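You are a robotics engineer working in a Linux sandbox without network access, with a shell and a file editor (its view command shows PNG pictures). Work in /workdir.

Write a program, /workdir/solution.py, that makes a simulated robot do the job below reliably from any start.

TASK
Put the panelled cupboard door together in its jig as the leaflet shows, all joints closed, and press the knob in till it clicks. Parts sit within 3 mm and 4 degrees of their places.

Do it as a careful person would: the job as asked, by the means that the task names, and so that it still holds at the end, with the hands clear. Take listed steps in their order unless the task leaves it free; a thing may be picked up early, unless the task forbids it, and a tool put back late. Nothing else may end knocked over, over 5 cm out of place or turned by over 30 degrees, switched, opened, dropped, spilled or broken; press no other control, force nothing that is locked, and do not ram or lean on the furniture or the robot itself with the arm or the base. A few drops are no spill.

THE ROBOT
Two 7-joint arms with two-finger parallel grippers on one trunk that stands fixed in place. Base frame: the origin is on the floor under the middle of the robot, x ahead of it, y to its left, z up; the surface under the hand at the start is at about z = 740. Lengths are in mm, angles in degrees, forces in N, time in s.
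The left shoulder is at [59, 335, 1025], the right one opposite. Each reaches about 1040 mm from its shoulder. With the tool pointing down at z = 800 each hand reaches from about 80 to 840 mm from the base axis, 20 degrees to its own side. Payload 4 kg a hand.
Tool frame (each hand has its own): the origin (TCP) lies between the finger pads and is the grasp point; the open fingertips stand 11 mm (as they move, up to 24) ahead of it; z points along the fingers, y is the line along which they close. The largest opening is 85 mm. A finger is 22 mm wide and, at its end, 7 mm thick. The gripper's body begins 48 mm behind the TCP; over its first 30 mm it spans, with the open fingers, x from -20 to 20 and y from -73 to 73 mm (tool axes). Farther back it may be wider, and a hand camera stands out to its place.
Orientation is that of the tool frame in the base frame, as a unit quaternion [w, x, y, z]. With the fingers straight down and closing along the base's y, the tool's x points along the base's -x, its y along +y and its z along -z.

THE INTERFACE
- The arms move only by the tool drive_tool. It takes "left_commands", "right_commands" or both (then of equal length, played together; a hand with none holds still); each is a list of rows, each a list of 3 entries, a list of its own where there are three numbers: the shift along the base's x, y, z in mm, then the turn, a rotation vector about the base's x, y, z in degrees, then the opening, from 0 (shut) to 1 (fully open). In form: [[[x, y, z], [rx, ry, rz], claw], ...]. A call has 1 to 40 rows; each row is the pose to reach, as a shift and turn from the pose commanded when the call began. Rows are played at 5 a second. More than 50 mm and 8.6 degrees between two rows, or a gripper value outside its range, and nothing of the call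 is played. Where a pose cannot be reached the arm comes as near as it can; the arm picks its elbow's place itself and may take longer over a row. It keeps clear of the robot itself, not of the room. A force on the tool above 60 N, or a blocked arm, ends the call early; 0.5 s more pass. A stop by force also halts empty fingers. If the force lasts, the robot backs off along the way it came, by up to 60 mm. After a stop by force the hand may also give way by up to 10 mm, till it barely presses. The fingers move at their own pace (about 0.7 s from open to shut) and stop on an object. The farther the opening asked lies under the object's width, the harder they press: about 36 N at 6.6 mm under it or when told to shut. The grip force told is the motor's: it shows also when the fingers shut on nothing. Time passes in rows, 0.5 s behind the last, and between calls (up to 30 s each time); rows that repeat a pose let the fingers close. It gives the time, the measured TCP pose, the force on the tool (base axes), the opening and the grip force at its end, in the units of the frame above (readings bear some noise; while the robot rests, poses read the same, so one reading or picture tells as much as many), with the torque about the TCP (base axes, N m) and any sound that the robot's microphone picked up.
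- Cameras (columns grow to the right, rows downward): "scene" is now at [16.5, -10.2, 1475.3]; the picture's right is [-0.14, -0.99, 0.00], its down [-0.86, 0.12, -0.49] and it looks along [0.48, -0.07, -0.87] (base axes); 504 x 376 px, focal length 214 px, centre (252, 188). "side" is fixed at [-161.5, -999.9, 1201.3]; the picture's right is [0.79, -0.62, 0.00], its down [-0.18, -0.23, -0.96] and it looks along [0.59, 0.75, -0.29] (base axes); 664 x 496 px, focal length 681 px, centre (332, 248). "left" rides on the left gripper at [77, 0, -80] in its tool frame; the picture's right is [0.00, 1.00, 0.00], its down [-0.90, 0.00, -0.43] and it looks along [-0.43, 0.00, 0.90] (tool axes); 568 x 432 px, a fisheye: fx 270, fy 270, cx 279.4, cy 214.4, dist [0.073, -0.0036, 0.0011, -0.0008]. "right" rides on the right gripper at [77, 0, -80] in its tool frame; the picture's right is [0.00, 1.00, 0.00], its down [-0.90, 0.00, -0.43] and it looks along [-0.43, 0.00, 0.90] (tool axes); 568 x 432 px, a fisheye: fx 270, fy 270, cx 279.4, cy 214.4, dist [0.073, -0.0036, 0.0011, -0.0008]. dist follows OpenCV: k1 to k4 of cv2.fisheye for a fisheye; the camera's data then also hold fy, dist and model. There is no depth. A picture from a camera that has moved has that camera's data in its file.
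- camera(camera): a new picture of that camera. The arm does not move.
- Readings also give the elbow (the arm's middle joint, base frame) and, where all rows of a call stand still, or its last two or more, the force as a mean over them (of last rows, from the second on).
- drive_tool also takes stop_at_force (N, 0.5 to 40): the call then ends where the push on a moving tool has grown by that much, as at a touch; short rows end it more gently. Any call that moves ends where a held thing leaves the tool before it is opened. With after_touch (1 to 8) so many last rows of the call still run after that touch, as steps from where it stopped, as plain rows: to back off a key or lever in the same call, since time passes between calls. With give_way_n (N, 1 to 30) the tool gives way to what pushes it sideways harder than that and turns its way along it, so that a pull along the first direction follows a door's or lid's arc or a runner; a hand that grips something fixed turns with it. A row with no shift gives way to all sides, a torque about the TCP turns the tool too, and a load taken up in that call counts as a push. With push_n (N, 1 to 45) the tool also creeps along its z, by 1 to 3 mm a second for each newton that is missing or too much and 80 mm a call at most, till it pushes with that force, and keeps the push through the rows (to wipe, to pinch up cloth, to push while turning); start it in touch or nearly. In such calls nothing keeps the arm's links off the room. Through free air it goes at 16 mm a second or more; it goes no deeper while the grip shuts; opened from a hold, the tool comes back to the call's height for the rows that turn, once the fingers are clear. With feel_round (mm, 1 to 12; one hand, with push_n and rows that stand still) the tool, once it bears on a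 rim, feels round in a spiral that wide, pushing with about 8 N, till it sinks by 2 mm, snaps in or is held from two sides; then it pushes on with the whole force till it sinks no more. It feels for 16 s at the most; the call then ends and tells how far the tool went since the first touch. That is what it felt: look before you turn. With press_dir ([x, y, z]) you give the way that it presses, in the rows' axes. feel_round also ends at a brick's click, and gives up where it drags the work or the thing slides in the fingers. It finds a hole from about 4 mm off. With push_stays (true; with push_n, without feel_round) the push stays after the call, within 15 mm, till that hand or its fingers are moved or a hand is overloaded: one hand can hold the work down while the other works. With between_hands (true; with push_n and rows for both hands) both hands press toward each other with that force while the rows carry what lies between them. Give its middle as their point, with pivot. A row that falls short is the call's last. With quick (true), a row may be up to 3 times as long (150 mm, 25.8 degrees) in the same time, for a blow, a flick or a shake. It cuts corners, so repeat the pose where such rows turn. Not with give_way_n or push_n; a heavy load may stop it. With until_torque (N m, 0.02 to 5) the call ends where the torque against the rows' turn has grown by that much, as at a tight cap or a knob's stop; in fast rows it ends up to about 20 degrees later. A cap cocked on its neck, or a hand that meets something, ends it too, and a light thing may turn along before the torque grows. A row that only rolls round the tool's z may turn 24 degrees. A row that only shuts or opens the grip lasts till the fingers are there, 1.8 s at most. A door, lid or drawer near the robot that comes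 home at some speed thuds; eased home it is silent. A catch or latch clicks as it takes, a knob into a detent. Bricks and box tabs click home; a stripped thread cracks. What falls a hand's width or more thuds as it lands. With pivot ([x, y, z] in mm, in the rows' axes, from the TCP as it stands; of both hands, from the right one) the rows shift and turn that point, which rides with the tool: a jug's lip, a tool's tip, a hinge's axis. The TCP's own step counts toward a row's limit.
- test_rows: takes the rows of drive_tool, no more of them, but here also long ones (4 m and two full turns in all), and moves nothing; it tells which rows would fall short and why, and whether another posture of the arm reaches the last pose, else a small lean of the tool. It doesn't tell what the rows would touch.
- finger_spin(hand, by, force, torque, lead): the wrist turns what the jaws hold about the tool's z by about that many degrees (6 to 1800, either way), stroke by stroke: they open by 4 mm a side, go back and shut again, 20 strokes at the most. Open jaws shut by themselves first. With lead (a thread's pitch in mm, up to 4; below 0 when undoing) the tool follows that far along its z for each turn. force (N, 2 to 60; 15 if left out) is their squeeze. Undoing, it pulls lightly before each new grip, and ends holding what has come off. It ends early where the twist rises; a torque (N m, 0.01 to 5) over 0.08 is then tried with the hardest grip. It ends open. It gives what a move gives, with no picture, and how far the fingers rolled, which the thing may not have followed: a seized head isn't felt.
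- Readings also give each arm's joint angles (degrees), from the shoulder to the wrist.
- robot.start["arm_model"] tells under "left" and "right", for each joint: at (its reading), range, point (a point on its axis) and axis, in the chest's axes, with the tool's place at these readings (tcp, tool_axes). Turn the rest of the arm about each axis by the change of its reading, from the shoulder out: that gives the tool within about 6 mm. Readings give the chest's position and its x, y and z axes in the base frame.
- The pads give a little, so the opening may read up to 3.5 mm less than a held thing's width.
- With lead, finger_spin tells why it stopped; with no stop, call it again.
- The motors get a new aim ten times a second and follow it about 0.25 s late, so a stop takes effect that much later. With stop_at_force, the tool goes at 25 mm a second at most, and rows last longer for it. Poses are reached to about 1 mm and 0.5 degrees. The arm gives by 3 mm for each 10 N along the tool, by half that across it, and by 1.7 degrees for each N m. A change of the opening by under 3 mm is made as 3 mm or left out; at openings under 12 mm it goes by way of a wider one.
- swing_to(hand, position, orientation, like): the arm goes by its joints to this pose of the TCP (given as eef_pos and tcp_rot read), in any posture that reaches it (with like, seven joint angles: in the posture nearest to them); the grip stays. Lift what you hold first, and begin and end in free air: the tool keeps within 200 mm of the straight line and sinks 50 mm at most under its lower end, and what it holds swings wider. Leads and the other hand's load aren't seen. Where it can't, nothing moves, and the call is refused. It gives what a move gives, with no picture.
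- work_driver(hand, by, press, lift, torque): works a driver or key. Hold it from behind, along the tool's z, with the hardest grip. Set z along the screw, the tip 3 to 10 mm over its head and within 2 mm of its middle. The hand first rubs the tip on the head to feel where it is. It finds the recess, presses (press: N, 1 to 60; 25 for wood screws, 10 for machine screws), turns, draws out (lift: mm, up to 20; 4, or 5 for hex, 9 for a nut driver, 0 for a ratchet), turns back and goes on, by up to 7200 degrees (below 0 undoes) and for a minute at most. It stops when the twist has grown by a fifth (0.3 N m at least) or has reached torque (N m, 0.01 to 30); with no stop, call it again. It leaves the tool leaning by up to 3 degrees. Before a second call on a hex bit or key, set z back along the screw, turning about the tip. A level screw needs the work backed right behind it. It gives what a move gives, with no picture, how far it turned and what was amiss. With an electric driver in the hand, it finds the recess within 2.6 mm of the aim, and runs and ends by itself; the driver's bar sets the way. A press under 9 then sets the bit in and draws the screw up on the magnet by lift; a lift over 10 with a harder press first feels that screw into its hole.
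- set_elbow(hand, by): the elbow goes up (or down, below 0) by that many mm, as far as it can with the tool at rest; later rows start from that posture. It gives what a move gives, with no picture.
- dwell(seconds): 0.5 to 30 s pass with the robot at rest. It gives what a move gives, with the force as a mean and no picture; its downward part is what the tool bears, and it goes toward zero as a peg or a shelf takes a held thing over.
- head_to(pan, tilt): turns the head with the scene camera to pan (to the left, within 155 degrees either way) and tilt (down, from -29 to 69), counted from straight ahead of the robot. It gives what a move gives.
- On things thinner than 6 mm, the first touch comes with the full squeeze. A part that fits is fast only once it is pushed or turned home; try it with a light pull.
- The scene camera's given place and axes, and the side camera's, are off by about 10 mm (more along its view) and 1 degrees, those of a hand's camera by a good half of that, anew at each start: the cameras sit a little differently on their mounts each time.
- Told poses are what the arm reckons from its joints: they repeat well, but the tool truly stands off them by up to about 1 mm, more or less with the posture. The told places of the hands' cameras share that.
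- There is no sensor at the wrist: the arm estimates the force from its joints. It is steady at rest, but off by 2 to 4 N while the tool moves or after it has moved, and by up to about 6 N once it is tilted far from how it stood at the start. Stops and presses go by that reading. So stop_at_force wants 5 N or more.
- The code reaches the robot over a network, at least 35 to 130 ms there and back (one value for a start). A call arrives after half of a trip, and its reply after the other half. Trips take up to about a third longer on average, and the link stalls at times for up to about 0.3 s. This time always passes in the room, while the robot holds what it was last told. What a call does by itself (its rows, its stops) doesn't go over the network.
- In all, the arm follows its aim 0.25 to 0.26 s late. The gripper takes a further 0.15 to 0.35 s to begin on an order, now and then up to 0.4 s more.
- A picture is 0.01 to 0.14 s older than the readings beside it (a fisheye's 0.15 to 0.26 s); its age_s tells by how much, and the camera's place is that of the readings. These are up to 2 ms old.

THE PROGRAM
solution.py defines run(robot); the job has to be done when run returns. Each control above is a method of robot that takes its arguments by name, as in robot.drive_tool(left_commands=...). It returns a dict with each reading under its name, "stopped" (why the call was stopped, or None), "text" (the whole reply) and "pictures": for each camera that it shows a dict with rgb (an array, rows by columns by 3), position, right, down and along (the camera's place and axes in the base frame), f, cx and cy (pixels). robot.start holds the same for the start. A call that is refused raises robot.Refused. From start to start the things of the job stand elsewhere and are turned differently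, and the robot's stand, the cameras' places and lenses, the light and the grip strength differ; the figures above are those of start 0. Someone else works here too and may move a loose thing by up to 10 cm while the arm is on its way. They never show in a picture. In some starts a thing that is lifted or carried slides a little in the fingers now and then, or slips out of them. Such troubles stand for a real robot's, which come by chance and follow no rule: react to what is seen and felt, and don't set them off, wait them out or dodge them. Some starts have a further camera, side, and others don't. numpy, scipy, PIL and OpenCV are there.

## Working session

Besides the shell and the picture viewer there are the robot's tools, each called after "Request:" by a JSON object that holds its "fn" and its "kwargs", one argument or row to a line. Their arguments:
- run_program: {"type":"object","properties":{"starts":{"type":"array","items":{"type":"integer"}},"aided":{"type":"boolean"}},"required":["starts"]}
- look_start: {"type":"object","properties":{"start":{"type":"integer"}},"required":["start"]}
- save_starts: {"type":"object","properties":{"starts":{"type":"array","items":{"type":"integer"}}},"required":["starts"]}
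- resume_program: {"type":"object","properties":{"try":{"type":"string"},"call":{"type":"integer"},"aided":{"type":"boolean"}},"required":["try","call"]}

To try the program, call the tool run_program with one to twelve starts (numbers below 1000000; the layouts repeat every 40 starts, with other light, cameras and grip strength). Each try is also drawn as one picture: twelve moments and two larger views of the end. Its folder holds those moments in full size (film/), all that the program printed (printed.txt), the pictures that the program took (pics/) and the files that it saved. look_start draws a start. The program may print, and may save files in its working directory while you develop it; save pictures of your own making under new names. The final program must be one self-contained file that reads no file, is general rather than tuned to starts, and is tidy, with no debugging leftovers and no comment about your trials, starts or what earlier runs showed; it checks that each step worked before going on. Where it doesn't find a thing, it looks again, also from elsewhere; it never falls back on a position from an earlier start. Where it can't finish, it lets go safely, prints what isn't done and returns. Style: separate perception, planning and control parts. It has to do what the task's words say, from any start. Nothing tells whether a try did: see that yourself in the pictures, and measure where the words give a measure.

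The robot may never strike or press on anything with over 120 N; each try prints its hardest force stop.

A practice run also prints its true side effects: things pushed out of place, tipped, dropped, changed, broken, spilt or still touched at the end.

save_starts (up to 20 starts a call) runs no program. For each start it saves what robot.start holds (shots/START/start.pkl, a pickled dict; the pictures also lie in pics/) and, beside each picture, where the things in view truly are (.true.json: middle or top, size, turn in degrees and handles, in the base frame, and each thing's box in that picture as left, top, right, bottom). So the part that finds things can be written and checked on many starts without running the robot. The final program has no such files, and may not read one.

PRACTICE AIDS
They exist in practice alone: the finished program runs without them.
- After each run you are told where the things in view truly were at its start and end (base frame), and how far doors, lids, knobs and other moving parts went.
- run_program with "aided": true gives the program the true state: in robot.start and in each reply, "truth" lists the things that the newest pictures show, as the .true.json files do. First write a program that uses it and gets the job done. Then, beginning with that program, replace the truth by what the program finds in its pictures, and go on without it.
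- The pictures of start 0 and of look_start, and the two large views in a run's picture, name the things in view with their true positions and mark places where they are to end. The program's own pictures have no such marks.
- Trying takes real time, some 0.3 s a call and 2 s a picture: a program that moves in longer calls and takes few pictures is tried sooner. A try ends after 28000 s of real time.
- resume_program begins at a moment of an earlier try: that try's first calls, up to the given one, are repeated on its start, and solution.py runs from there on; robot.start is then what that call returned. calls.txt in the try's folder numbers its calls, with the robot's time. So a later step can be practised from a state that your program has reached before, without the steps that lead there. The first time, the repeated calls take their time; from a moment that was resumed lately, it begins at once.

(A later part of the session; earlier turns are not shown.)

```bash
cd /workdir; sed -n 430,860p src/p3_planning.py
```

```text
    elif kind.endswith("stile"):
        places = [(0, 0.0), (-30, 0.4), (30, 0.4), (-72, 1.0), (72, 1.0)]
        basic, copies = bar_grips(places, (0, -20, 20, -40, 40), 0), HALF_TURNS[:2]
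    else:
        places = [(12, 0.0), (-12, 0.0), (32, 0.4), (-32, 0.4), (44, 1.2), (-44, 1.2)]
        basic, copies = bar_grips(places, (0, -15, 15, -30, 30, -45, 45, -55, 55), 45), HALF_TURNS[:2]
    return [Grip(copy @ grip.T @ flip, grip.width, grip.cost, grip.rough) for grip in basic
            for copy in copies for flip in (HALF_TURNS[0], HALF_TURNS[3])]


# ---- The door ----------------------------------------------------------------

class Slot:
    """A place in the door: the part's pose in the jig, its way in, and what guides it there."""

    def __init__(self, name, kind, T, way, travel, mates):
        self.name, self.kind, self.T, self.way, self.travel, self.mates = name, kind, T, way, travel, mates


def door_slots():
    shoulders = PLATE + WIDTH
    top = frame(Y, -X, Z * (shoulders + RAIL_LENGTH + WIDTH / 2))
    rails = ("right rail", "middle rail", "left rail")
    slots = [Slot("bottom stile", "plain stile", frame(-Y, -X, Z * (PLATE + WIDTH / 2)), -Z, JIG_TOP - PLATE, ())]
    for name, place in zip(rails, (-1, 0, 1)):
        T = frame(-Z if place > 0 else Z, -X, (0, place * RAIL_PITCH, shoulders + RAIL_LENGTH / 2))
        slots.append(Slot(name, "end rail" if place else "middle rail", T, -Z, TENON_LENGTH, ("bottom stile",)))
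    for name, place, mates in (("right panel", -1, rails[:2]), ("left panel", 1, rails[1:])):
        T = frame(-Y, -X, (0, place * RAIL_PITCH / 2, shoulders - GROOVE_DEPTH + PANEL_HEIGHT / 2))
        slots.append(Slot(name, "panel", T, -Z, GROOVE_DEPTH + RAIL_LENGTH + TENON_LENGTH, mates))
    slots.append(Slot("top stile", "drilled stile", top, -Z, TENON_LENGTH, rails))
    slots.append(Slot("knob", "knob", shift(apply(top, HOLE_PLACE) - COLLAR * X), X, PIN_TIP - COLLAR, ("top stile",)))
    return {slot.name: slot for slot in slots}


SLOTS = door_slots()
STAGES = [["bottom stile"], ["right rail", "middle rail", "left rail"], ["right panel", "left panel"],
          ["top stile"], ["knob"]]
HOVER = 5.0


def door_play(scene):
    """The jig and the door's parts, set to their true places, with the play that each has there."""
    frees = [Free(scene.jig, (0.001,) * 6)]
    for name, body in scene.door.items():
        body.T = scene.jig.T @ SLOTS[name].T
        foot = shift(np.r_[body.position[:2], BENCH + PLATE])
        frees.append(Free(body, (0.5, 0.5, 0.2, 0.1, 0.4, 0.15 if body.kind.endswith("stile") else 0.7), foot))
    return frees


def seat(slot, jig, door):
    """Where a part belongs, given where the parts that take it truly stand."""
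    if slot.kind == "knob":
        return door["top stile"].T @ inv(SLOTS["top stile"].T) @ slot.T
    T = jig.T @ slot.T
    if not slot.mates:
        return T
    if len(slot.mates) == 1:
        strayed = door[slot.mates[0]].T @ inv(jig.T @ SLOTS[slot.mates[0]].T)
        mortise = T[:3, 3] - Z * RAIL_LENGTH / 2
        return shift((apply(strayed, mortise) - mortise) * (1, 1, 0)) @ T
    mouth = np.array([RAIL_LENGTH / 2 + 8, 0, 0])
    truly = np.array([apply(door[name].T, mouth * np.sign(door[name].T[2, 0])) for name in slot.mates])
    line = truly[-1] - truly[0]
    yaw = signed_angle(jig.T[:3, 1], unit(line * (1, 1, 0)), Z)
    return pose(turn(Z, yaw)[:3, :3] @ T[:3, :3], np.r_[truly.mean(0)[:2], T[2, 3]])


# ---- Taking, passing and placing ---------------------------------------------

LIFT, PANEL_LIFT, RETREAT = 34.0, 50.0, 55.0


class Pick:
    """A way to take a part: the hand, its grip and opening, and how the part stands when gripped."""

    def __init__(self, side, grip, stance, opening, cost):
        self.side, self.grip, self.stance, self.opening, self.cost = side, grip, stance, opening, cost

    def tool(self, part):
        return part.T @ self.stance @ self.grip.T

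    def lift(self, part):
        """Straight up; a standing panel is drawn out along its own height."""
        up = (part.T @ self.stance)[:3, 1]
        return PANEL_LIFT * up * np.sign(up[2]) if part.kind == "panel" and abs(up[2]) > 0.9 else LIFT * Z


def stances(part):
    """Other poses, with their costs, that come to the same or that the part takes up freely."""
    if part.kind == "knob":
        level = turn(X, signed_angle(part.T[:3, 2], Z - part.T[2, 0] * part.T[:3, 0], part.T[:3, 0]))
        return [(level @ roll, 0.0) for roll in KNOB_ROLLS]
    if part.kind == "panel" and abs(part.T[2, 1]) > 0.9:
        foot = -Y * np.sign(part.T[2, 1]) * PANEL_HEIGHT / 2
        return [(about(foot, turn(X, lean)), 0.3 * abs(lean)) for lean in (0, -2, 2, -4, 4)]
    return [(np.eye(4), 0.0)]


def hand_room(poses, gaps, fixed):
    """The clearance of the hand at each of the poses, with its own opening at each."""
    room = np.zeros(len(poses))
    for gap in set(gaps):
        room[gaps == gap] = clearance(poses[gaps == gap], hand_boxes(gap), fixed, 6.0)
    return room


def setbacks_at(part, side, tool):
    """How often this hand has failed to take the part in much this way."""
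    return sum(side == failed and np.less(distance(tool, T), (30, 22)).all() for failed, T in part.setbacks)


def picks(part, fixed, rough=True):
    """All ways to take a part from where it is, the best first."""
    grips = [grip for grip in grips_of(part.kind) if rough or not grip.rough]
    options = [Pick(None, grip, stance, 0, cost + grip.cost) for stance, cost in stances(part) for grip in grips]
    options = [option for option in options if option.tool(part)[2, 2] < -0.25]
    if not options:
        return []
    tools, widths = np.array([o.tool(part) for o in options]), np.array([o.grip.width for o in options])
    lifts = [np.array([shift(1.5 * Z + share * o.lift(part)) for o in options]) @ tools for share in (0, 0.5, 1)]
    efforts = {side: np.maximum(strain(side, tools), strain(side, lifts[-1])) for side in (LEFT, RIGHT)}
    left = np.flatnonzero(np.isfinite(np.minimum(*efforts.values())))
    left = left[hand_room(tools[left], widths[left], fixed) > 1.2]
    found = []
    for spare, extra in ((16, 0.0), (9, 0.8), (6, 2.5)):
        room = np.min([hand_room(poses[left], widths[left] + spare, fixed) for poses in lifts], axis=0)
        for k, gap in zip(left[room > 1.5], room[room > 1.5]):
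            option, cost = options[k], options[k].cost + extra + excess(-gap, -4, 4)
            found += [Pick(side, option.grip, option.stance, min(widths[k] + spare, FULL_GAP),
                           cost + effort[k] + 3 * setbacks_at(part, side, tools[k]))
                      for side, effort in efforts.items() if np.isfinite(effort[k])]
        left = left[room <= 1.5]
    return sorted(found, key=lambda pick: pick.cost)


def release_gap(grip):
    return grip.width + (10 if grip.width < FIELD_WIDTH else 6)


def placing_cost(side, grip, goal, way, travel, fixed):
    """How awkward it is to bring a gripped part to a goal along a way, and to let go there."""
    tool = goal @ grip.T
    if tool[2, 2] > 0.05:
        return np.inf
    coming, leaving = sweep(tool, -way * (travel + HOVER + 6), 25), sweep(tool, -tool[:3, 2] * RETREAT, 28)
    cost = strain(side, np.concatenate([coming, leaving])).max()
    if not np.isfinite(cost):
        return np.inf
    room = min(clearance(coming, hand_boxes(grip.width), fixed).min(),
               clearance(leaving, hand_boxes(release_gap(grip)), fixed).min())
    return cost + excess(-room, -4, 4) + 0.5 * (tool[2, 0] > 0.3) if room > 1.2 else np.inf


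def placings(side, grips, slot, goal, fixed):
    """For each grip that allows it, the least cost of seating the part and the symmetry to use."""
    found = {}
    for grip in grips:
        options = [(placing_cost(side, grip, goal @ symmetry, slot.way, slot.travel, fixed), k)
                   for k, symmetry in enumerate(SYMMETRIES[slot.kind])]
        cost, k = min(options)
        if np.isfinite(cost):
            found[grip] = cost, SYMMETRIES[slot.kind][k]
    return found


class Plan:
    """How a part gets into its slot; with a meeting pose it changes hands there."""

    def __init__(self, part, slot, pick, grip, symmetry, cost, meeting=None):
        self.part, self.slot, self.pick, self.grip = part, slot, pick, grip
        self.symmetry, self.cost, self.meeting = symmetry, cost, meeting

    def delivery(self, jig):
        """The tool pose to which the first hand brings the part."""
        before_slot = shift(-self.slot.way * self.slot.travel) @ jig.T @ self.slot.T @ self.symmetry
        return (before_slot if self.meeting is None else self.meeting) @ self.pick.grip.T


def direct_plans(part, slot, goal, options, fixed):
    plans = []
    for side in (LEFT, RIGHT):
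        mine = [pick for pick in options if pick.side == side]
        ends = placings(side, {pick.grip for pick in mine}, slot, goal, fixed)
        plans += [Plan(part, slot, pick, pick.grip, ends[pick.grip][1], pick.cost + ends[pick.grip][0])
                  for pick in mine if pick.grip in ends]
    return sorted(plans, key=lambda plan: plan.cost)


MEETINGS = np.array([shift(place) @ turn(Z, yaw) @ turn(X, roll)
                     for place in ((-150, 0, 170), (-150, 0, 230), (-200, 0, 260), (-170, 110, 240), (-170, -110, 240))
                     for yaw in range(0, 360, 30) for roll in range(0, 360, 15)])


@lru_cache(maxsize=None)
def hands_apart(first, second):
    """Whether one hand can come to its grip, and the other leave its own, with both on the part."""
    for mover, stayer in ((first, second), (second, first)):
        still = Boxes([Body("hand", stayer.T, hand_shape(round(stayer.width)))])
        if clearance(sweep(mover.T, -mover.T[:3, 2] * RETREAT, 28), hand_boxes(mover.width + 22), still).min() < 8:
            return False
    return True


def handover_plans(part, slot, goal, options, fixed, most=4):
    """Plans in which the other hand takes the part over in the air before the jig."""
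    meetings = shift((goal[0, 3], 0, BENCH)) @ MEETINGS
    grips = [grip for grip in grips_of(part.kind) if not grip.rough and grip.width <= WIDTH]
    ends = {side: placings(side, grips, slot, goal, fixed) for side in (LEFT, RIGHT)}
    pairs = [(pick.cost + 2 * grip.cost + cost, pick, grip, symmetry)
             for pick in options[:120] for grip, (cost, symmetry) in ends[-pick.side].items()]
    plans = []
    for cost, pick, grip, symmetry in sorted(pairs, key=lambda pair: pair[0]):
        if len(plans) >= 3 * most:
            break
        if not hands_apart(pick.grip, grip):
            continue
        giver, taker = meetings @ pick.grip.T, meetings @ grip.T
        spread = pick.side * (wrists(giver) - wrists(taker))[:, 1]
        swing = Rotation.from_matrix(giver[:, :3, :3] @ pick.tool(part)[:3, :3].T).magnitude()
        costs = (strain(pick.side, giver) + strain(-pick.side, taker) + excess(-spread, -380, 120) + 0.3 * swing
                 + excess(giver[:, 2, 2], -0.55, 0.3) + excess(taker[:, 2, 2], -0.55, 0.3) + (meetings[:, 2, 3] - BENCH - 170) / 200)
        for k in np.argsort(costs)[:12]:
            if np.isfinite(costs[k]) and min(
                    clearance([giver[k], taker[k]], hand_boxes(FULL_GAP), fixed).min(),
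                    clearance(meetings[k], part_boxes(part), fixed)[0]) > 22:
                plans.append(Plan(part, slot, pick, grip, symmetry, cost + costs[k] + 1, meetings[k]))
                break
    return sorted(plans, key=lambda plan: plan.cost)[:most]


def plans_for(part, slot, goal, fixed, passing=False):
    """Ways to get a part into its slot, the best first; a stile may change hands, with passing any bar or panel."""
    options = picks(part, fixed, rough=False)
    plans = direct_plans(part, slot, goal, options, fixed)
    if options and part.kind != "knob" and (passing or not plans and part.kind.endswith("stile")):
        plans += handover_plans(part, slot, goal, options, fixed)
    return sorted(plans, key=lambda plan: plan.cost)


def best_pairs(costs):
    """Of all (part, slot) pairs, those that leave like parts their easier slots; the easiest first."""
    def in_all(pair):
        part, slot = pair
        return costs[pair] + sum(cost for (p, s), cost in costs.items()
                                 if s.kind == slot.kind and p is not part and s is not slot)

    return sorted((pair for pair in costs if in_all(pair) <= min(in_all(p) for p in costs if p[1].kind == pair[1].kind)),
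                  key=costs.get)


def engaged(part, slot, jig):
    """Whether a part stands in its slot, home or not."""
    for symmetry in SYMMETRIES[slot.kind]:
        move, spin = step_between(jig.T @ slot.T @ symmetry, part.T)
        short = -move @ slot.way
        if -4 < short < slot.travel - 2 and np.linalg.norm(move + short * slot.way) < 4 and np.linalg.norm(spin) < 12:
            return True
    return False


def press_points(slot, jig):
    """Places on top of a seated part at which it is pressed home."""
    skin = apply(jig.T @ slot.T, SHAPES[slot.kind].skin)
    top = np.r_[skin.mean(0)[:2], skin[:, 2].max()]
    return [top + place * jig.T[:3, 1] for place in ((-70, 70, -70) if slot.kind.endswith("stile") else (0,))]


def pokes(point, jig, rise, fixed):
    """Ways (cost, side, tool pose) to put the shut fingertips on a point from this high above, the best first."""
    found = []
    for side, tilt, flip in itertools.product((LEFT, RIGHT), range(-45, 46, 15), (HALF_TURNS[0], HALF_TURNS[3])):
        tool = pinch(point, -Z, jig.T[:3, 0], tilt, 0) @ flip
        tool = tool @ shift(11 * X * np.sign(tool[2, 0]) * bool(tilt))
        coming = sweep(tool, Z * rise, 25)
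        cost = strain(side, coming).max() + (tilt / 30) ** 2
        if np.isfinite(cost) and clearance(coming, hand_boxes(0), fixed).min() > 2:
            found.append((cost, side, tool))
    return sorted(found, key=lambda way: way[0])


def braces(stile, side, presser, fixed):
    """Ways (cost, side, tool pose) to hold the top stile while the other hand, at this pose, presses the knob."""
    other, opened = Boxes([Body("hand", presser, hand_shape(40))]), hand_boxes(THICKNESS + 16)
    found = []
    for place, tilt, flip in itertools.product(range(-135, 136, 15), range(-60, 61, 15), (HALF_TURNS[0], HALF_TURNS[3])):
        tool = stile.T @ pinch((place, 6, 0), Y, Z, tilt, THICKNESS) @ flip
        coming = sweep(tool, -tool[:3, 2] * RETREAT, 28)
        cost = strain(side, coming).max() + abs(place - HOLE_PLACE[0]) / 40 + (tilt / 50) ** 2
        if np.isfinite(cost) and clearance(coming, opened, other).min() > 10 and clearance(coming, opened, fixed).min() > 3:
            found.append((cost, side, tool))
    return sorted(found, key=lambda way: way[0])


CLAMP_WIDTH = THICKNESS + COLLAR - HEAD_BACK


def clamps(stile, fixed):
    """Ways (cost, side, tool pose) to span the knob's head and the back of its stile with the jaws, the best first."""
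    middle, found = HOLE_PLACE + Z * (CLAMP_WIDTH / 2 - THICKNESS + 0.5), []
    for side, tilt, flip in itertools.product((LEFT, RIGHT), range(-60, 61, 15), (HALF_TURNS[0], HALF_TURNS[3])):
        tool = stile.T @ pinch(middle, Y, Z, tilt, CLAMP_WIDTH) @ shift(9 * Z) @ flip
        coming = sweep(tool, -tool[:3, 2] * RETREAT, 28)
        cost = strain(side, coming).max() + (tilt / 50) ** 2
        if np.isfinite(cost) and clearance(coming, hand_boxes(CLAMP_WIDTH + 18), fixed).min() > 3:
            found.append((cost, side, tool))
    return sorted(found, key=lambda way: way[0])


# ---- Laying a part down where it is handier ----------------------------------

def free_spots(part, jig, fixed):
    """Roomy places on the bench about the jig where the part could lie: a few for each way it may point."""
    rest = KNOB_LYING if part.kind == "knob" else shift(Z * (BENCH + part.shape.boxes[:, 1, 2].max()))
    origin = jig.position * (1, 1, 0)
    places = origin + np.array(list(itertools.product(range(-240, 60, 25), range(-330, 400, 25), [0])))
    spots = []
    for yaw in range(0, 360, 30):
        poses = np.array([shift(place) for place in places]) @ turn(Z, yaw) @ rest
        nearest = places[:, 0] + apply(turn(Z, yaw), part.shape.skin)[:, 0].min()
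        room = clearance(shift(Z * 0.5) @ poses, part_boxes(part), fixed, cap=70)
        worth = room / 35 - (np.linalg.norm(places[:, :2] - (480, 0), axis=1) / 230) ** 2
        worth[(room < 14) | (nearest < origin[0] - BRINK + (60 if part.kind == "knob" else 15))] = -np.inf
        for _ in range(3):
            k = worth.argmax()
            if np.isfinite(worth[k]):
                spots.append((worth[k], poses[k]))
                worth[np.linalg.norm(places - places[k], axis=1) < 110] = -np.inf
    return sorted(spots, key=lambda spot: -spot[0])


def empty_rack_slots(part, scene):
    if part.kind != "panel" or not scene.rack:
        return []
    others = [body for body in scene.loose if body is not part]
    return [(2.0, panel.T) for panel in racked_panels(scene.rack)
            if all(np.linalg.norm(body.position - panel.position) > 45 for body in others)]


def resting_ways(part):
    """The moves of a lying part after which it rests at the same spot: rolled, turned over, or a bar on its edge."""
    if part.kind in ("knob", "panel"):
        return SYMMETRIES[part.kind]
    return HALF_TURNS[:2] + [shift(Z * (WIDTH - THICKNESS) / 2) @ turn(X, angle) for angle in (-90, 90)]


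def layings(part, pick, spot):
    """The poses at a spot in which the part can be laid with this pick's grip, the hand pointing down."""
    poses = [spot @ way for way in resting_ways(part)]
    return [T for T, tool in zip(poses, poses @ pick.grip.T) if tool[2, 2] < -0.5 and abs(tool[2, 1]) < 0.3]


def best_laying(part, options, spot, fixed):
    """The pick, and the part's pose at the spot, with which it is laid there most easily."""
    best, tried = (np.inf, None, None), 0
    for pick in options:
        if pick.cost >= best[0] or tried >= 30:
            break
        poses = layings(part, pick, spot)
        tried += bool(poses)
        for T in poses:
            cost = pick.cost + placing_cost(pick.side, pick.grip, shift(Z) @ T, -Z, 20, fixed)
            if cost < best[0]:
                best = (cost, pick, T)
    return best


def shifts_for(part, options, scene, onward, bound=np.inf):
    """Ways (cost, pick, new pose) to lay a part where the rest, as onward(pose) tells it, costs less than the bound."""
    others = [body for body in scene.obstacles(part) if body is not scene.bench]
    fixed, found = Boxes(scene.obstacles(part)), []
    for worth, spot in empty_rack_slots(part, scene) + free_spots(part, scene.jig, Boxes(others)):
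        cost, pick, goal = best_laying(part, options, spot, fixed)
        rest = onward(goal) if pick else np.inf
        if rest < bound:
            found.append((cost - worth + 2 * rest, pick, goal))
            if len(found) >= 8 and min(option[0] for option in found) < options[0].cost + 1:
                break
    return sorted(found, key=lambda option: option[0])


# ---- Pushing a part that cannot be gripped -----------------------------------

SHOVE = 34.0


def shoving_ways(part, scene):
    """The level directions (cost, direction) in which a part is free to slide to a handier place, the best first."""
    others = Boxes(body for body in scene.obstacles(part) if body is not scene.bench)
    fixed, found = Boxes(scene.obstacles(part)), []
    for heading in range(0, 360, 20):
        way = turn(Z, heading)[:3, 0]
        path = sweep(shift(Z) @ part.T, SHOVE * way, 8)
        room = clearance(path, part_boxes(part), others, 40)
        nearest = apply(path[-1], part.shape.skin)[:, 0].min() - scene.jig.position[0]
        if room.min() > min(room[0], 3) - 1.5 and nearest > 50 - BRINK:
            cost = min([pick.cost for pick in picks(part.at(path[-1]), fixed)[:1]] + [8.0])
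            found.append((cost + (room[0] - room[-1]) / 12, way))
    return sorted(found, key=lambda option: option[0])


def shoves(part, scene):
    """Ways (cost, side, tool pose, direction) to set the shut fingertips behind a part and push it, the best first."""
    fixed, own, fingers = Boxes(scene.obstacles(part)), part_boxes(part, part.T), hand_boxes(0)
    top, found = apply(part.T, part.shape.skin)[:, 2].max(), []
    leans = [np.eye(4)] + [turn(axis, angle) for axis in (X, Y) for angle in (-20, 20, -40, 40)]
    for worth, way in shoving_ways(part, scene)[:8]:
        heights = [height for height in BENCH + np.array([3, PLATE + 2, RACK_TOP + 3, JIG_TOP + 3]) if height < top - 8]
        for height, roll, lean in itertools.product(heights, range(0, 360, 90), leans):
            tool = frame(way, -Z) @ lean @ turn(Z, roll)
            corners = apply(tool, [(x, y, fingertip(0)) for x in span(11) for y in span(7.5)])
            tool = shift(np.r_[part.position[:2], height] - np.r_[corners.mean(0)[:2], corners[:, 2].min()]) @ tool
            behind = sweep(tool, -way * (part.shape.radius + 40), 2.5)
            tool = behind[np.argmax(clearance(behind, fingers, own, 5) > 3)]
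            path = np.concatenate([sweep(tool, Z * RETREAT, 14), sweep(tool, way * (SHOVE + 3), 14)])
            room = min(clearance(path, fingers, fixed, 6).min(), clearance(path[:5], fingers, own, 6).min())
            if room > 1.5:
                cost = worth + (height - BENCH) / 15 + (1 - lean[2, 2]) * 4 + excess(-room, -5, 4)
                found += [(cost + strain(side, path).max() + 3 * setbacks_at(part, side, tool), side, tool, way)
                          for side in (LEFT, RIGHT)]
    return sorted((option for option in found if np.isfinite(option[0])), key=lambda option: option[0])
```

```bash
cd /workdir; sed -n 1,330p src/p5_job.py
```

```text
# =============================================================================
# The job
# =============================================================================

FAMILIES = ("stile", "rail", "panel", "knob")


class Scout:
    """Looks round with the hand cameras and keeps the scene true to the bench."""

    def __init__(self, rig, scene, pilot):
        self.rig, self.scene, self.pilot = rig, scene, pilot
        self.lost, self.searched, self.fixtures = [], [], []

    def tour(self, poses_of):
        views = []
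        for hand in sorted(self.rig.hands.values(), key=lambda hand: -distance(hand.T, home(hand.side))[0]):
            if hand.free:
                self.pilot.park(hand.other)
                hand.open(FULL_GAP)
                views += [hand.look() for T in poses_of(hand.side) if self.pilot.try_travel(hand, T)]
        return views

    def get_bearings(self):
        """Find the jig, calibrate the cameras on it, then find all the rest."""
        scene, lenses = self.scene, [hand.lens for hand in self.rig.hands.values()]
        scene.clutter = [obstacle("unseen", shift(Z * BENCH), (200, 1200), span(900), (0, 150))]
        views = []
        for move in (0 * X, 70 * X, -70 * X):
            views += self.tour(lambda side: [shift(move) @ T for T in survey_poses(side)])
            for lens in lenses:
                balance(lens, [view for view in views if view.lens is lens])
            jig = find_jig(views)
            if jig:
                scene.clutter = [obstacle("unseen", jig.T, (-400, 400), span(900), (0, 50)),
                                 obstacle("unseen", jig.T, (-60, 400), (-400, -180), (0, 135))]
                close = self.tour(lambda side: calibration_poses(side, jig))
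                if calibrate(close + nearest_views(views, jig, [], 4), jig, lenses) > 0.7:
                    scene.jig = jig
                    find_furniture(views + close, scene)
                    return self.take_stock(views + close)
        raise Trouble("the jig was not found")

    def lacking(self, family):
        """How many parts of a family are neither in the door nor known on the bench."""
        known = self.scene.loose + list(self.scene.door.values())
        return sum(slot.kind.endswith(family) for slot in SLOTS.values()) - sum(b.kind.endswith(family) for b in known)

    def take_stock(self, views=None):
        """Find every loose part, with more and more views while any is lacking."""
        scene = self.scene
        views = views or self.tour(survey_poses)
        gone = [part for part in scene.loose if not self.still_there(views, part)]
        scene.loose = [part for part in scene.loose if part not in gone]
        self.lost, self.searched = gone + self.lost, []
        self.find_parts(views)
        self.find_strays(views)
        for x, y, azimuth in ((130, -290, -50), (120, 0, 0), (60, 330, 30), (-170, -300, -30), (-150, 0, 0), (-150, 380, 30)):
            if any(self.lacking(family) for family in FAMILIES):
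                for turned_by in (-45, 45):
                    views += self.pilot.view_of(apply(scene.jig.T, (x, y, 10)), bearing(azimuth + turned_by, 62), 270)
                self.find_parts(views)
        self.find_strays(views)
        self.lost = [part for part in self.lost if self.lacking(part.kind.split()[-1])]
        self.fixtures = self.fixtures or scene.clutter
        self.identify(views)

    def still_there(self, views, part):
        twin = part.at(part.T)
        match = locate(views, twin, self.scene.things(part), looseness(part), reach=0)
        return match > SURE and distance(twin.T, part.T)[0] < 4

    def find_parts(self, views):
        scene = self.scene
        for panel in racked_panels(scene.rack) if scene.rack else []:
            taken = any(np.linalg.norm(body.position - panel.position) < 30 for body in scene.loose)
            if self.lacking("panel") and not taken and locate(views, panel, scene.things(), RACKED) > 0.5:
                scene.loose.append(panel)
        tall = [body for body in scene.things() if body.kind == "panel" or body in scene.door.values()]
        level = Slice(views, BENCH + 16, tall)
        wood = level.oak * unexplained(scene, 3)
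        for family in ("stile", "rail"):
            if self.lacking(family):
                scene.loose += find_bars(views, wood, family, self.lacking(family), scene.things())
        scene.clutter = find_clutter(level, scene)
        for place in knob_places(level, unexplained(scene, 3))[:3]:
            if self.lacking("knob") and self.unsearched("blot", place, 20):
                close = [view for azimuth in (-50, 50) for view in self.pilot.view_of(place, bearing(azimuth, 58), 165)]
                knob = likeliest(close or views, knob_guesses(place), scene.things())
                scene.loose += [knob] if knob else []
        scene.clutter = find_clutter(level, scene)

    def unsearched(self, what, place, apart):
        """Tells, once only, that this place has not been searched for this."""
        new = all(what != other or np.linalg.norm((place - there)[:2]) > apart for other, there in self.searched)
        self.searched += [(what, place)] * new
        return new

    def find_strays(self, views):
        """Look closely for lacking parts where they were last known, and wherever something new lies."""
        scene = self.scene
        for family in FAMILIES:
            new = [body for body in scene.clutter if all(outside(body.position + Z, old) > 0 for old in self.fixtures)]
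            for body in [part for part in self.lost if part.kind.endswith(family)] + new[:4]:
                place = np.r_[body.position[:2], BENCH + 25]
                if self.lacking(family) and self.unsearched(family, place, 50):
                    for azimuth, elevation in ((0, 45), (-75, 42), (-150, 70), (150, 70), (75, 42)):
                        views += self.pilot.view_of(place, bearing(azimuth, elevation), 170 + SHAPES[family].radius / 2)
                    part = find_stray(views, family, place, scene.things(), self.fixtures)
                    if part:
                        scene.loose.append(part)
                        scene.clutter = find_clutter(Slice(views, BENCH + 16, scene.things()), scene)

    def identify(self, views):
        """Look at the edges of unknown stiles and rails till their grooves tell what they are."""
        scene = self.scene
        bars = [body for body in scene.loose if body.kind in ("stile", "rail")]
        signs = {bar: {side: groove_sign(views, bar, side, scene.things()) for side in (1, -1)} for bar in bars}
        edges = sorted(itertools.product(bars, (1, -1)), key=lambda edge: self.awkwardness(*edge))
        for bar, side in edges + edges:
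            self.name_bars(views, signs)
            normal = side * bar.T[:3, 1]
            if bar.kind in ("stile", "rail") and not signs[bar][side] and normal[2] > -0.5:
                points = edge_face(bar, side, (-5, 0, 5))[::3].reshape(-1, 3) + 0.5 * normal
                near = self.pilot.view_of(points, normal + 0.7 * Z, 185, cone=48)
                if near:
                    views = near + views
                    locate(views, bar, scene.things(), looseness(bar), reach=0)
                    signs[bar][side] = groove_sign(views, bar, side, scene.things())
        self.name_bars(views, signs)

    @staticmethod
    def awkwardness(bar, side):
        normal = side * bar.T[:3, 1]
        return np.linalg.norm((bar.position + 200 * normal - (350, 0, 0))[:2]) - 400 * normal[2]

    def name_bars(self, views, signs):
        """Give each bar whose edges are known well enough its kind, with its y toward its groove."""
        scene = self.scene
        for bar, sign in list(signs.items()) * 2:
            if bar.kind == "rail" and (sum(sign.values()) == 2 or not self.lacking("end rail")):
                kind = "middle rail"
            elif bar.kind == "rail" and sign[1] != sign[-1] and (-1 in sign.values() or not self.lacking("middle rail")):
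                kind = "end rail"
            elif bar.kind == "stile" and sign[1] != sign[-1]:
                kind = "plain stile"
            else:
                continue
            T = bar.T @ turn(Z, 180 * (sign[1] < sign[-1]))
            if bar.kind == "stile":
                ways = [(hole_sign(views, bar.at(T @ way), scene.things(bar)), T @ way) for way in HALF_TURNS[::2]]
                seen, drilled = max(ways, key=lambda way: way[0])
                if self.lacking("drilled stile") and (seen > 0 or not self.lacking("plain stile")):
                    kind, T = "drilled stile", drilled
                elif not self.lacking("plain stile"):
                    continue
            bar.kind, bar.shape, bar.T = kind, SHAPES[kind], T

    def check_place(self, part, views):
        """See that a loose part lies where it is thought to, and mend its pose."""
        before, racked = part.T, looseness(part) is RACKED
        match = locate(views, part, self.scene.things(), looseness(part), reach=0 if racked else 16)
        found = match > (0.25 if racked else SURE) and distance(before, part.T)[0] < 8
        if racked or not found:
            part.T = before
        if not found:
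            raise Trouble(f"the {part.kind} is not where it should be")

    def measure_load(self, hand, views, roughly=True):
        """Fit the held part, and the door with it, to the views; the part may have slid between the pads."""
        part, things = hand.load, self.scene.things()
        spread = np.array((4, 0.6, 4, 0.4, 3, 0.4) if roughly else (0.7, 0.5, 0.7, 0.3, 0.5, 0.3))
        sliding = np.array((1, 0.1, 1, 0.1, 1, 0.1))
        if part.kind == "knob":
            spread, sliding = spread + (0, 0, 0, 2, 5 if roughly else 2, 2), 1.0
        free, others = Free(part, spread, hand.T), door_play(self.scene)
        if roughly:
            refit(views, free, others, things, sliding)
        else:
            fit(views, [free] + others, things)
        if free.match < 0.35:
            part.T = hand.T @ hand.held
            raise Trouble(f"the {part.kind} cannot be made out in the hand")
        hand.held = inv(hand.T) @ part.T

    def looks_home(self, views, part, slot):
        """Whether the views show the part at its seat."""
        others = door_play(self.scene)
        part.T = goal = self.scene.jig.T @ slot.T
        spread = np.array((0.6, 0.6, 0.6, 0.3, 0.4, 0.4))
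        free = Free(part, spread + 3 * np.r_[np.abs(slot.way), 0, 0, 0])
        refit(views, free, others, self.scene.things())
        shortfall = np.abs((apply(part.T, part.shape.skin) - apply(goal, part.shape.skin)) @ slot.way).max()
        part.T = goal
        return free.match > (0.6 if part.kind.endswith(("stile", "rail")) else 0.42) and shortfall < 1.8


class Porter:
    """Takes parts up, passes them from hand to hand and lays them down."""

    def __init__(self, rig, scene, pilot, scout):
        self.rig, self.scene, self.pilot, self.scout = rig, scene, pilot, scout

    def reach_for(self, part, ways):
        """Bring a hand over the part for the first of these (pick, tool pose to carry it to) that it gets to."""
        earlier = len(part.setbacks)
        for (pick, later), setbacks in [(way, setbacks_at(part, way[0].side, way[0].tool(part))) for way in ways]:
            hand, tool = self.rig.hands[pick.side], pick.tool(part)
            if setbacks_at(part, hand.side, tool) == setbacks and len(part.setbacks) < earlier + 4:
                part.setbacks.append((hand.side, tool))
                above = shift(pick.lift(part)) @ tool
                hand.open(pick.opening)
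                if self.pilot.reach(hand, within_reach(hand.side, shift(30 * Z) @ above), [above, tool], later):
                    return pick
        raise Trouble(f"no hand gets to the {part.kind}")

    def take(self, part, ways):
        """Grip a part in one of these ways and lift it; gives the pick."""
        pick = self.reach_for(part, ways)
        hand = self.rig.hands[pick.side]
        self.scout.check_place(part, [hand.look()])
        tool, lift = pick.tool(part), pick.lift(part)
        hand.go(shift(lift) @ tool)
        if not hand.ease_to(tool):
            hand.go(shift(lift) @ tool)
            raise Trouble(f"the fingers met something at the {part.kind}")
        if not hand.shut(pick.grip.width):
            hand.open(pick.opening)
            hand.go(shift(lift) @ tool)
            raise Trouble(f"the fingers did not shut on the {part.kind}")
        part.T, part.setbacks = part.T @ pick.stance, []
        hand.carry(part, pick.grip)
        hand.go_by(lift)
        return pick

    def lay_down(self, hand, goal):
        part, tool = hand.load, hand.tool_for(goal)
        self.pilot.travel(hand, shift(30 * Z) @ tool, [tool])
        for _ in range(2):
            if not hand.feel(shift(-Z) @ tool, 6) or distance(hand.T, tool)[0] < 6:
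                break
        hand.let_go()
        part.T = goal
        self.scout.check_place(part, [hand.look()])

    def shove(self, part):
        """Push a part that cannot be gripped to where it has more room; tells whether there was a way."""
        ways = shoves(part, self.scene)
        if ways:
            hand, tool, way = self.pilot.approach(ways, 1.0, lambda T: shift(RETREAT * Z) @ T)
            part.setbacks.append((hand.side, tool))
            self.scout.check_place(part, [hand.look()])
            if hand.ease_to(tool, 8):
                hand.ease_to(shift(way * (SHOVE + 3)) @ tool, 7)
                hand.go_by(-3 * way)
            hand.go(shift(RETREAT * Z) @ hand.aim)
            self.scout.take_stock()
        return bool(ways)

    def free_hands(self):
        """Lay down whatever the hands hold, and open them."""
        for hand in self.rig.hands.values():
            if hand.load:
                holding = [Pick(hand.side, Grip(inv(hand.held), hand.grip.width, 0), np.eye(4), 0, 0)]
                for _, _, goal in shifts_for(hand.load, holding, self.scene, lambda moved: 0.0)[:3]:
                    with suppress(Trouble):
                        self.lay_down(hand, goal)
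                    if not hand.load:
                        break
            if hand.load:
                hand.feel(shift(Z * (BENCH - hand.T[2, 3])) @ hand.aim, 8)
                hand.let_go()
            if not hand.free:
                hand.open(hand.gap + 20)

    def hand_over(self, giver, plan):
        taker, part = giver.other, plan.part
        self.pilot.travel(giver, giver.tool_for(plan.meeting))
        self.scout.measure_load(giver, [giver.look()])
        taker.open(plan.grip.width + 22)
        tool = part.T @ plan.grip.T
        self.pilot.travel(taker, tool @ shift(-Z * RETREAT), [tool])
        self.scout.measure_load(giver, [giver.look(), taker.look()])
        tool = part.T @ plan.grip.T
        taker.go(tool @ shift(-Z * 40))
        if not taker.ease_to(tool) or not taker.shut(plan.grip.width):
            taker.open(plan.grip.width + 22)
            taker.go(tool @ shift(-Z * RETREAT))
            raise Trouble(f"the {part.kind} could not be passed over")
        taker.carry(part, plan.grip)
        giver.open(giver.grip.width + 22)
        giver.back_off()
        return taker


class Fitter:
    """Puts the part that a hand holds into its slot."""

    NUDGES = ((0, 0), (0, 0), (1, 0), (-1, 0), (0, 1), (0, -1), (0, 0))

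    def __init__(self, hand, plan, scene, pilot, scout):
        self.hand, self.helper, self.slot, self.plan = hand, hand.other, plan.slot, plan
        self.scene, self.pilot, self.scout = scene, pilot, scout

    def aim(self, short, nudge=(0, 0)):
        """The tool pose that holds the part so far short of its seat, and a little to one side."""
        goal = seat(self.slot, self.scene.jig, self.scene.door) @ self.plan.symmetry
        aside = np.insert(np.array(nudge, float), np.abs(self.slot.way).argmax(), 0)
        return self.hand.tool_for(shift(aside - self.slot.way * short) @ goal)

    def short_of_seat(self):
        return (self.aim(0)[:3, 3] - self.hand.T[:3, 3]) @ self.slot.way

    def joint(self):
        """Points about the place where the part enters its joint; of a stile, about the end nearer the other hand."""
        slot = self.slot
        points = apply(shift(-slot.way * slot.travel) @ self.scene.jig.T @ slot.T, SHAPES[slot.kind].skin)
        front = points[points @ slot.way > (points @ slot.way).max() - 1]
        if slot.kind.endswith("stile"):
            front = front[self.helper.side * (front[:, 1] - self.scene.jig.position[1]) > 60] + 14 * Z
        return front[::len(front) // 12 + 1] - 2 * slot.way - 11 * X * (slot.kind != "knob")

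    def watch(self):
        """A view of the joint from the side, by the other hand."""
        family = self.slot.kind.split()[-1]
        azimuth, elevation = {"knob": (75, 12), "stile": (28, 28)}.get(family, (55, 28))
        ahead = [self.hand.gripper(T) for T in (self.aim(0), self.aim(0) @ shift(-Z * RETREAT))]
        return self.pilot.view_of(self.joint(), bearing(azimuth * self.helper.side, elevation),
```

```bash
cd /workdir; sed -n 330,600p src/p5_job.py
```

```text
        return self.pilot.view_of(self.joint(), bearing(azimuth * self.helper.side, elevation),
                                  185 if family == "stile" else 165, [self.helper], 35, ahead)

    def bring(self):
        """Hold the part just before its joint."""
        hand, travel = self.hand, self.slot.travel
        further = [self.aim(travel), self.aim(0)]
        if not self.pilot.reach(hand, within_reach(hand.side, self.aim(travel + 24)), further):
            self.pilot.travel(hand, self.aim(travel + HOVER + 6), further)
        self.scout.measure_load(hand, [hand.look()] + self.watch())
        self.line_up()

    def line_up(self, roughly=False):
        """Correct the part's place before its joint by what both cameras show."""
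        for _ in range(3):
            self.hand.go(self.aim(self.slot.travel + HOVER))
            self.scout.measure_load(self.hand, [self.hand.look(), self.helper.look()], roughly)
            length, angle = distance(self.hand.aim, self.aim(self.slot.travel + HOVER))
            if length < 1.5 and angle < 0.7:
                return
            roughly = False

    def slide_in(self, nudge):
        """Lower the part by feel; tells whether it has gone home."""
        self.hand.feel(self.aim(-6, nudge), 8)
        if self.short_of_seat() < self.slot.travel - 8:
            self.hand.feel(self.aim(-9, nudge), 18)
        return self.short_of_seat() < 2.0

    def set_in(self, nudge):
        """Put the knob's pin into its hole as far as the catch; tells whether it is seen to be in."""
        self.hand.feel(self.aim(1.5, nudge), 7)
        self.scout.measure_load(self.hand, [self.hand.look(), self.helper.look()])
        return self.short_of_seat() < 5.0

    def insert(self):
        """Put the part in; where it lands on a rim, draw it back, look again and try a little to the side."""
        hand, travel = self.hand, self.slot.travel
        for nudge in self.NUDGES:
            hand.go(self.aim(travel + 3, nudge))
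            if self.set_in(nudge) if self.slot.kind == "knob" else self.slide_in(nudge):
                return
            hand.go(shift(self.slot.way * (self.short_of_seat() - travel - HOVER)) @ hand.aim)
            self.line_up(roughly=True)
        raise Trouble(f"the {self.slot.name} does not go in")

    def press_in(self):
        """Press the knob home, with the other hand holding its stile; failing that, only firmly to the catch."""
        helper, stile, gap = self.helper, self.scene.door["top stile"], THICKNESS + 16
        ways = braces(stile, helper.side, self.hand.T, Boxes(self.scene.obstacles(stile)))
        for _ in range(3):
            try:
                _, tool = self.pilot.approach(ways, gap, lambda T: T @ shift(-Z * RETREAT))
            except Trouble:
                break
            braced = helper.ease_to(tool) and helper.shut(THICKNESS)
            if braced:
                self.hand.press_till_click(self.slot.way)
            helper.open(gap)
            helper.go(tool @ shift(-Z * RETREAT))
            if braced:
                return
            ways = [way for way in ways if distance(way[2], tool)[0] > 25]
        self.hand.feel(self.aim(-4), 6)

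    def fit_part(self):
        """Bring the part, put it in and let go; one that slips over its slot may well have dropped in."""
        try:
            self.bring()
            self.insert()
            if self.slot.kind == "knob":
                self.press_in()
        except Slip:
            if distance(self.hand.T, self.aim(self.short_of_seat()))[0] > 6 or self.short_of_seat() > self.slot.travel + HOVER + 3:
                raise
        self.hand.let_go()


class Closer:
    """Closes the joints: sees that a part is home in its slot, and presses it there where it is not."""

    def __init__(self, rig, scene, pilot, scout):
        self.rig, self.scene, self.pilot, self.scout = rig, scene, pilot, scout

    def close(self, part, slot, views):
        """Count the part to the door once it is home."""
        if slot.kind == "knob":
            part.T = seat(slot, self.scene.jig, self.scene.door)
            if not self.rig.clicks or not (views and self.scout.looks_home(views, part, slot)):
                self.clamp()
        elif not (views and self.scout.looks_home(views, part, slot)):
            self.push(part, slot)
        self.scene.loose.remove(part)
        self.scene.door[slot.name] = part

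    def push(self, part, slot):
        """Press on the part with the fingertips, which also feel how high it stands."""
        scene, rise = self.scene, (slot.travel + 12) * Z
        part.T = scene.jig.T @ slot.T
        fixed, heights = Boxes(scene.obstacles(part)), []
        for point in press_points(slot, scene.jig):
            hand, tool = self.pilot.approach(pokes(point, scene.jig, rise[2], fixed), 1.0, lambda T: shift(rise) @ T)
            for force in (10, 20):
                hand.feel(shift(-9 * Z) @ tool, force)
            heights.append(hand.T[2, 3] - tool[2, 3])
            hand.go(shift(rise) @ tool)
        if not -4 < min(heights[-2:]) <= max(heights[-2:]) < 2.5:
            raise Trouble(f"the {slot.name} does not sit in its place")

    def clamp(self):
        """Squeeze the knob home against the back of its stile, so that the door bears no load."""
        ways, gap = clamps(self.scene.door["top stile"], Boxes(self.scene.obstacles())), CLAMP_WIDTH + 18
        hand, tool = self.pilot.approach(ways, gap, lambda T: T @ shift(-Z * RETREAT))
        home = False
        if hand.ease_to(tool):
            for _ in range(3):
                clicks = self.rig.clicks
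                spanned = hand.shut(CLAMP_WIDTH)
                home = spanned and (self.rig.clicks > clicks or hand.gap < CLAMP_WIDTH + 0.7)
                hand.open(gap)
                if home or not spanned:
                    break
        hand.go(tool @ shift(-Z * RETREAT))
        if not home:
            raise Trouble("the knob has not clicked home")


class Joiner:
    """Puts the door together, stage by stage."""

    ATTEMPTS = 6
    EASY, HARD = 5.0, 12.0

    def __init__(self, robot):
        self.rig, self.scene = Rig(robot), Scene()
        self.pilot = Pilot(self.rig, self.scene)
        self.scout = Scout(self.rig, self.scene, self.pilot)
        self.porter = Porter(self.rig, self.scene, self.pilot, self.scout)
        self.closer = Closer(self.rig, self.scene, self.pilot, self.scout)
        self.shifted, self.shoved = [], []

    def work(self):
        self.scout.get_bearings()
        for stage in STAGES:
            failures = 0
            while self.open_slots(stage):
                try:
                    self.advance(stage)
                except Trouble as trouble:
                    failures += 0.5 if isinstance(trouble, Slip) else 1
                    if failures >= self.ATTEMPTS:
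                        raise
                    print(f"Looking again, since {trouble}.")
                    self.porter.free_hands()
                    self.scout.take_stock()

    def open_slots(self, names=tuple(SLOTS)):
        return [SLOTS[name] for name in names if name not in self.scene.door]

    def built_before(self, slot):
        """The parts, not yet there, that will stand in the jig when this slot's turn comes."""
        earlier = itertools.takewhile(lambda stage: slot.name not in stage, STAGES)
        return [Body(s.kind, self.scene.jig.T @ s.T) for stage in earlier for s in self.open_slots(stage)]

    def plans(self, part, slot, T=None, passing=False):
        """Plans for a part and a slot; with T, as they would be if the part lay there."""
        fixed = Boxes(self.scene.obstacles(part) + self.built_before(slot))
        return plans_for(part if T is None else part.at(T), slot, self.scene.jig.T @ slot.T, fixed, passing)

    def advance(self, stage):
        """Do the next thing that this stage needs: seat a part, or first lay one somewhere handier."""
        scene, slots = self.scene, self.open_slots(stage)
        pairs = [(part, slot) for slot in slots for part in scene.loose if part.kind == slot.kind]
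        for part, slot in pairs:
            if engaged(part, slot, scene.jig):
                return self.closer.close(part, slot, [])
        if stage is STAGES[1] and self.fetch_from_behind():
            return
        plans = {pair: self.plans(*pair) for pair in pairs}
        costs = {pair: min([plan.cost for plan in plans[pair]] + [self.HARD]) for pair in pairs}
        chosen = best_pairs(costs)
        for part, slot in chosen:
            if costs[part, slot] < self.EASY + 2 * self.shifted.count(part):
                return self.install(plans[part, slot])
            if part.kind != "panel" and self.lay_elsewhere(part, [slot], costs[part, slot] - 1.5):
                return
        for part, slot in chosen:
            options = self.plans(part, slot, passing=True)
            if options:
                return self.install(options)
        needed = [part for part in scene.loose if slots[0].kind.endswith(part.kind.split()[-1])]
        neighbours = [other for other in scene.loose for part in needed
                      if other not in needed and clearance(part.T, part_boxes(part), Boxes([other]))[0] < 22]
        if not (any(self.lay_elsewhere(part, []) for part in needed + neighbours) or any(map(self.shove, needed))):
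            raise Trouble(f"no {slots[0].kind} can be {'taken' if needed else 'found'}")

    def fetch_from_behind(self):
        """Move a part that the growing door would shut in; tells whether one was moved."""
        for part in self.scene.loose:
            slots = [slot for slot in self.open_slots() if slot.kind.endswith(part.kind)]
            if part.kind != "panel" and part not in self.shifted and slots:
                door = self.built_before(SLOTS["right panel"] if part.kind.endswith("rail") else slots[0])
                options = picks(part, Boxes(self.scene.obstacles(part) + door))
                behind = part.kind == "knob" and part.position[0] > self.scene.jig.position[0] - 90
                if (behind or not options or options[0].cost > 3) and self.lay_elsewhere(part, slots):
                    return True
                if (behind or not options) and self.shove(part):
                    return True
        return False

    def shove(self, part):
        """Push a part aside, unless that has been tried often enough; tells whether it was pushed."""
        family = part.kind.split()[-1]
        if self.shoved.count(family) >= 5:
            return False
        self.shoved.append(family)
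        return self.porter.shove(part)

    def lay_elsewhere(self, part, slots, bound=np.inf):
        """Lay a part where one of the slots costs less than the bound; tells whether a way was found."""
        def onward(T):
            fitting = [slot for slot in slots if slot.kind == part.kind]
            return min([plan.cost for slot in fitting for plan in self.plans(part, slot, T)[:1]] + [self.HARD])

        options = picks(part, Boxes(self.scene.obstacles(part))) if self.shifted.count(part) < 3 else []
        ways = shifts_for(part, options, self.scene, onward, bound) if options else []
        if not ways:
            return False
        self.shifted.append(part)
        pick = self.porter.take(part, [(pick, goal @ pick.grip.T) for _, pick, goal in ways])
        self.porter.lay_down(self.rig.hands[pick.side], next(goal for _, p, goal in ways if p is pick))
        self.scout.identify([])
        return True

    def install(self, plans):
        pick = self.porter.take(plans[0].part, [(plan.pick, plan.delivery(self.scene.jig)) for plan in plans])
        plan = next(plan for plan in plans if plan.pick is pick)
        hand = self.rig.hands[pick.side]
        if plan.meeting is not None:
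            hand = self.porter.hand_over(hand, plan)
        Fitter(hand, plan, self.scene, self.pilot, self.scout).fit_part()
        self.closer.close(plan.part, plan.slot, [hand.look(), hand.other.look()])

    def leave(self):
        try:
            self.porter.free_hands()
        finally:
            for hand in self.rig.hands.values():
                self.pilot.park(hand)


def run(robot):
    joiner = Joiner(robot)
    try:
        joiner.work()
    except Trouble as trouble:
        print(f"Giving up, since {trouble}.")
    try:
        joiner.leave()
    except Trouble as trouble:
        print(f"The hands could not be cleared, since {trouble}.")
    undone = [slot.name for slot in joiner.open_slots()]
    print("Not done: " + ", ".join(undone) + "." if undone else "The door is together and its knob is in.")
```

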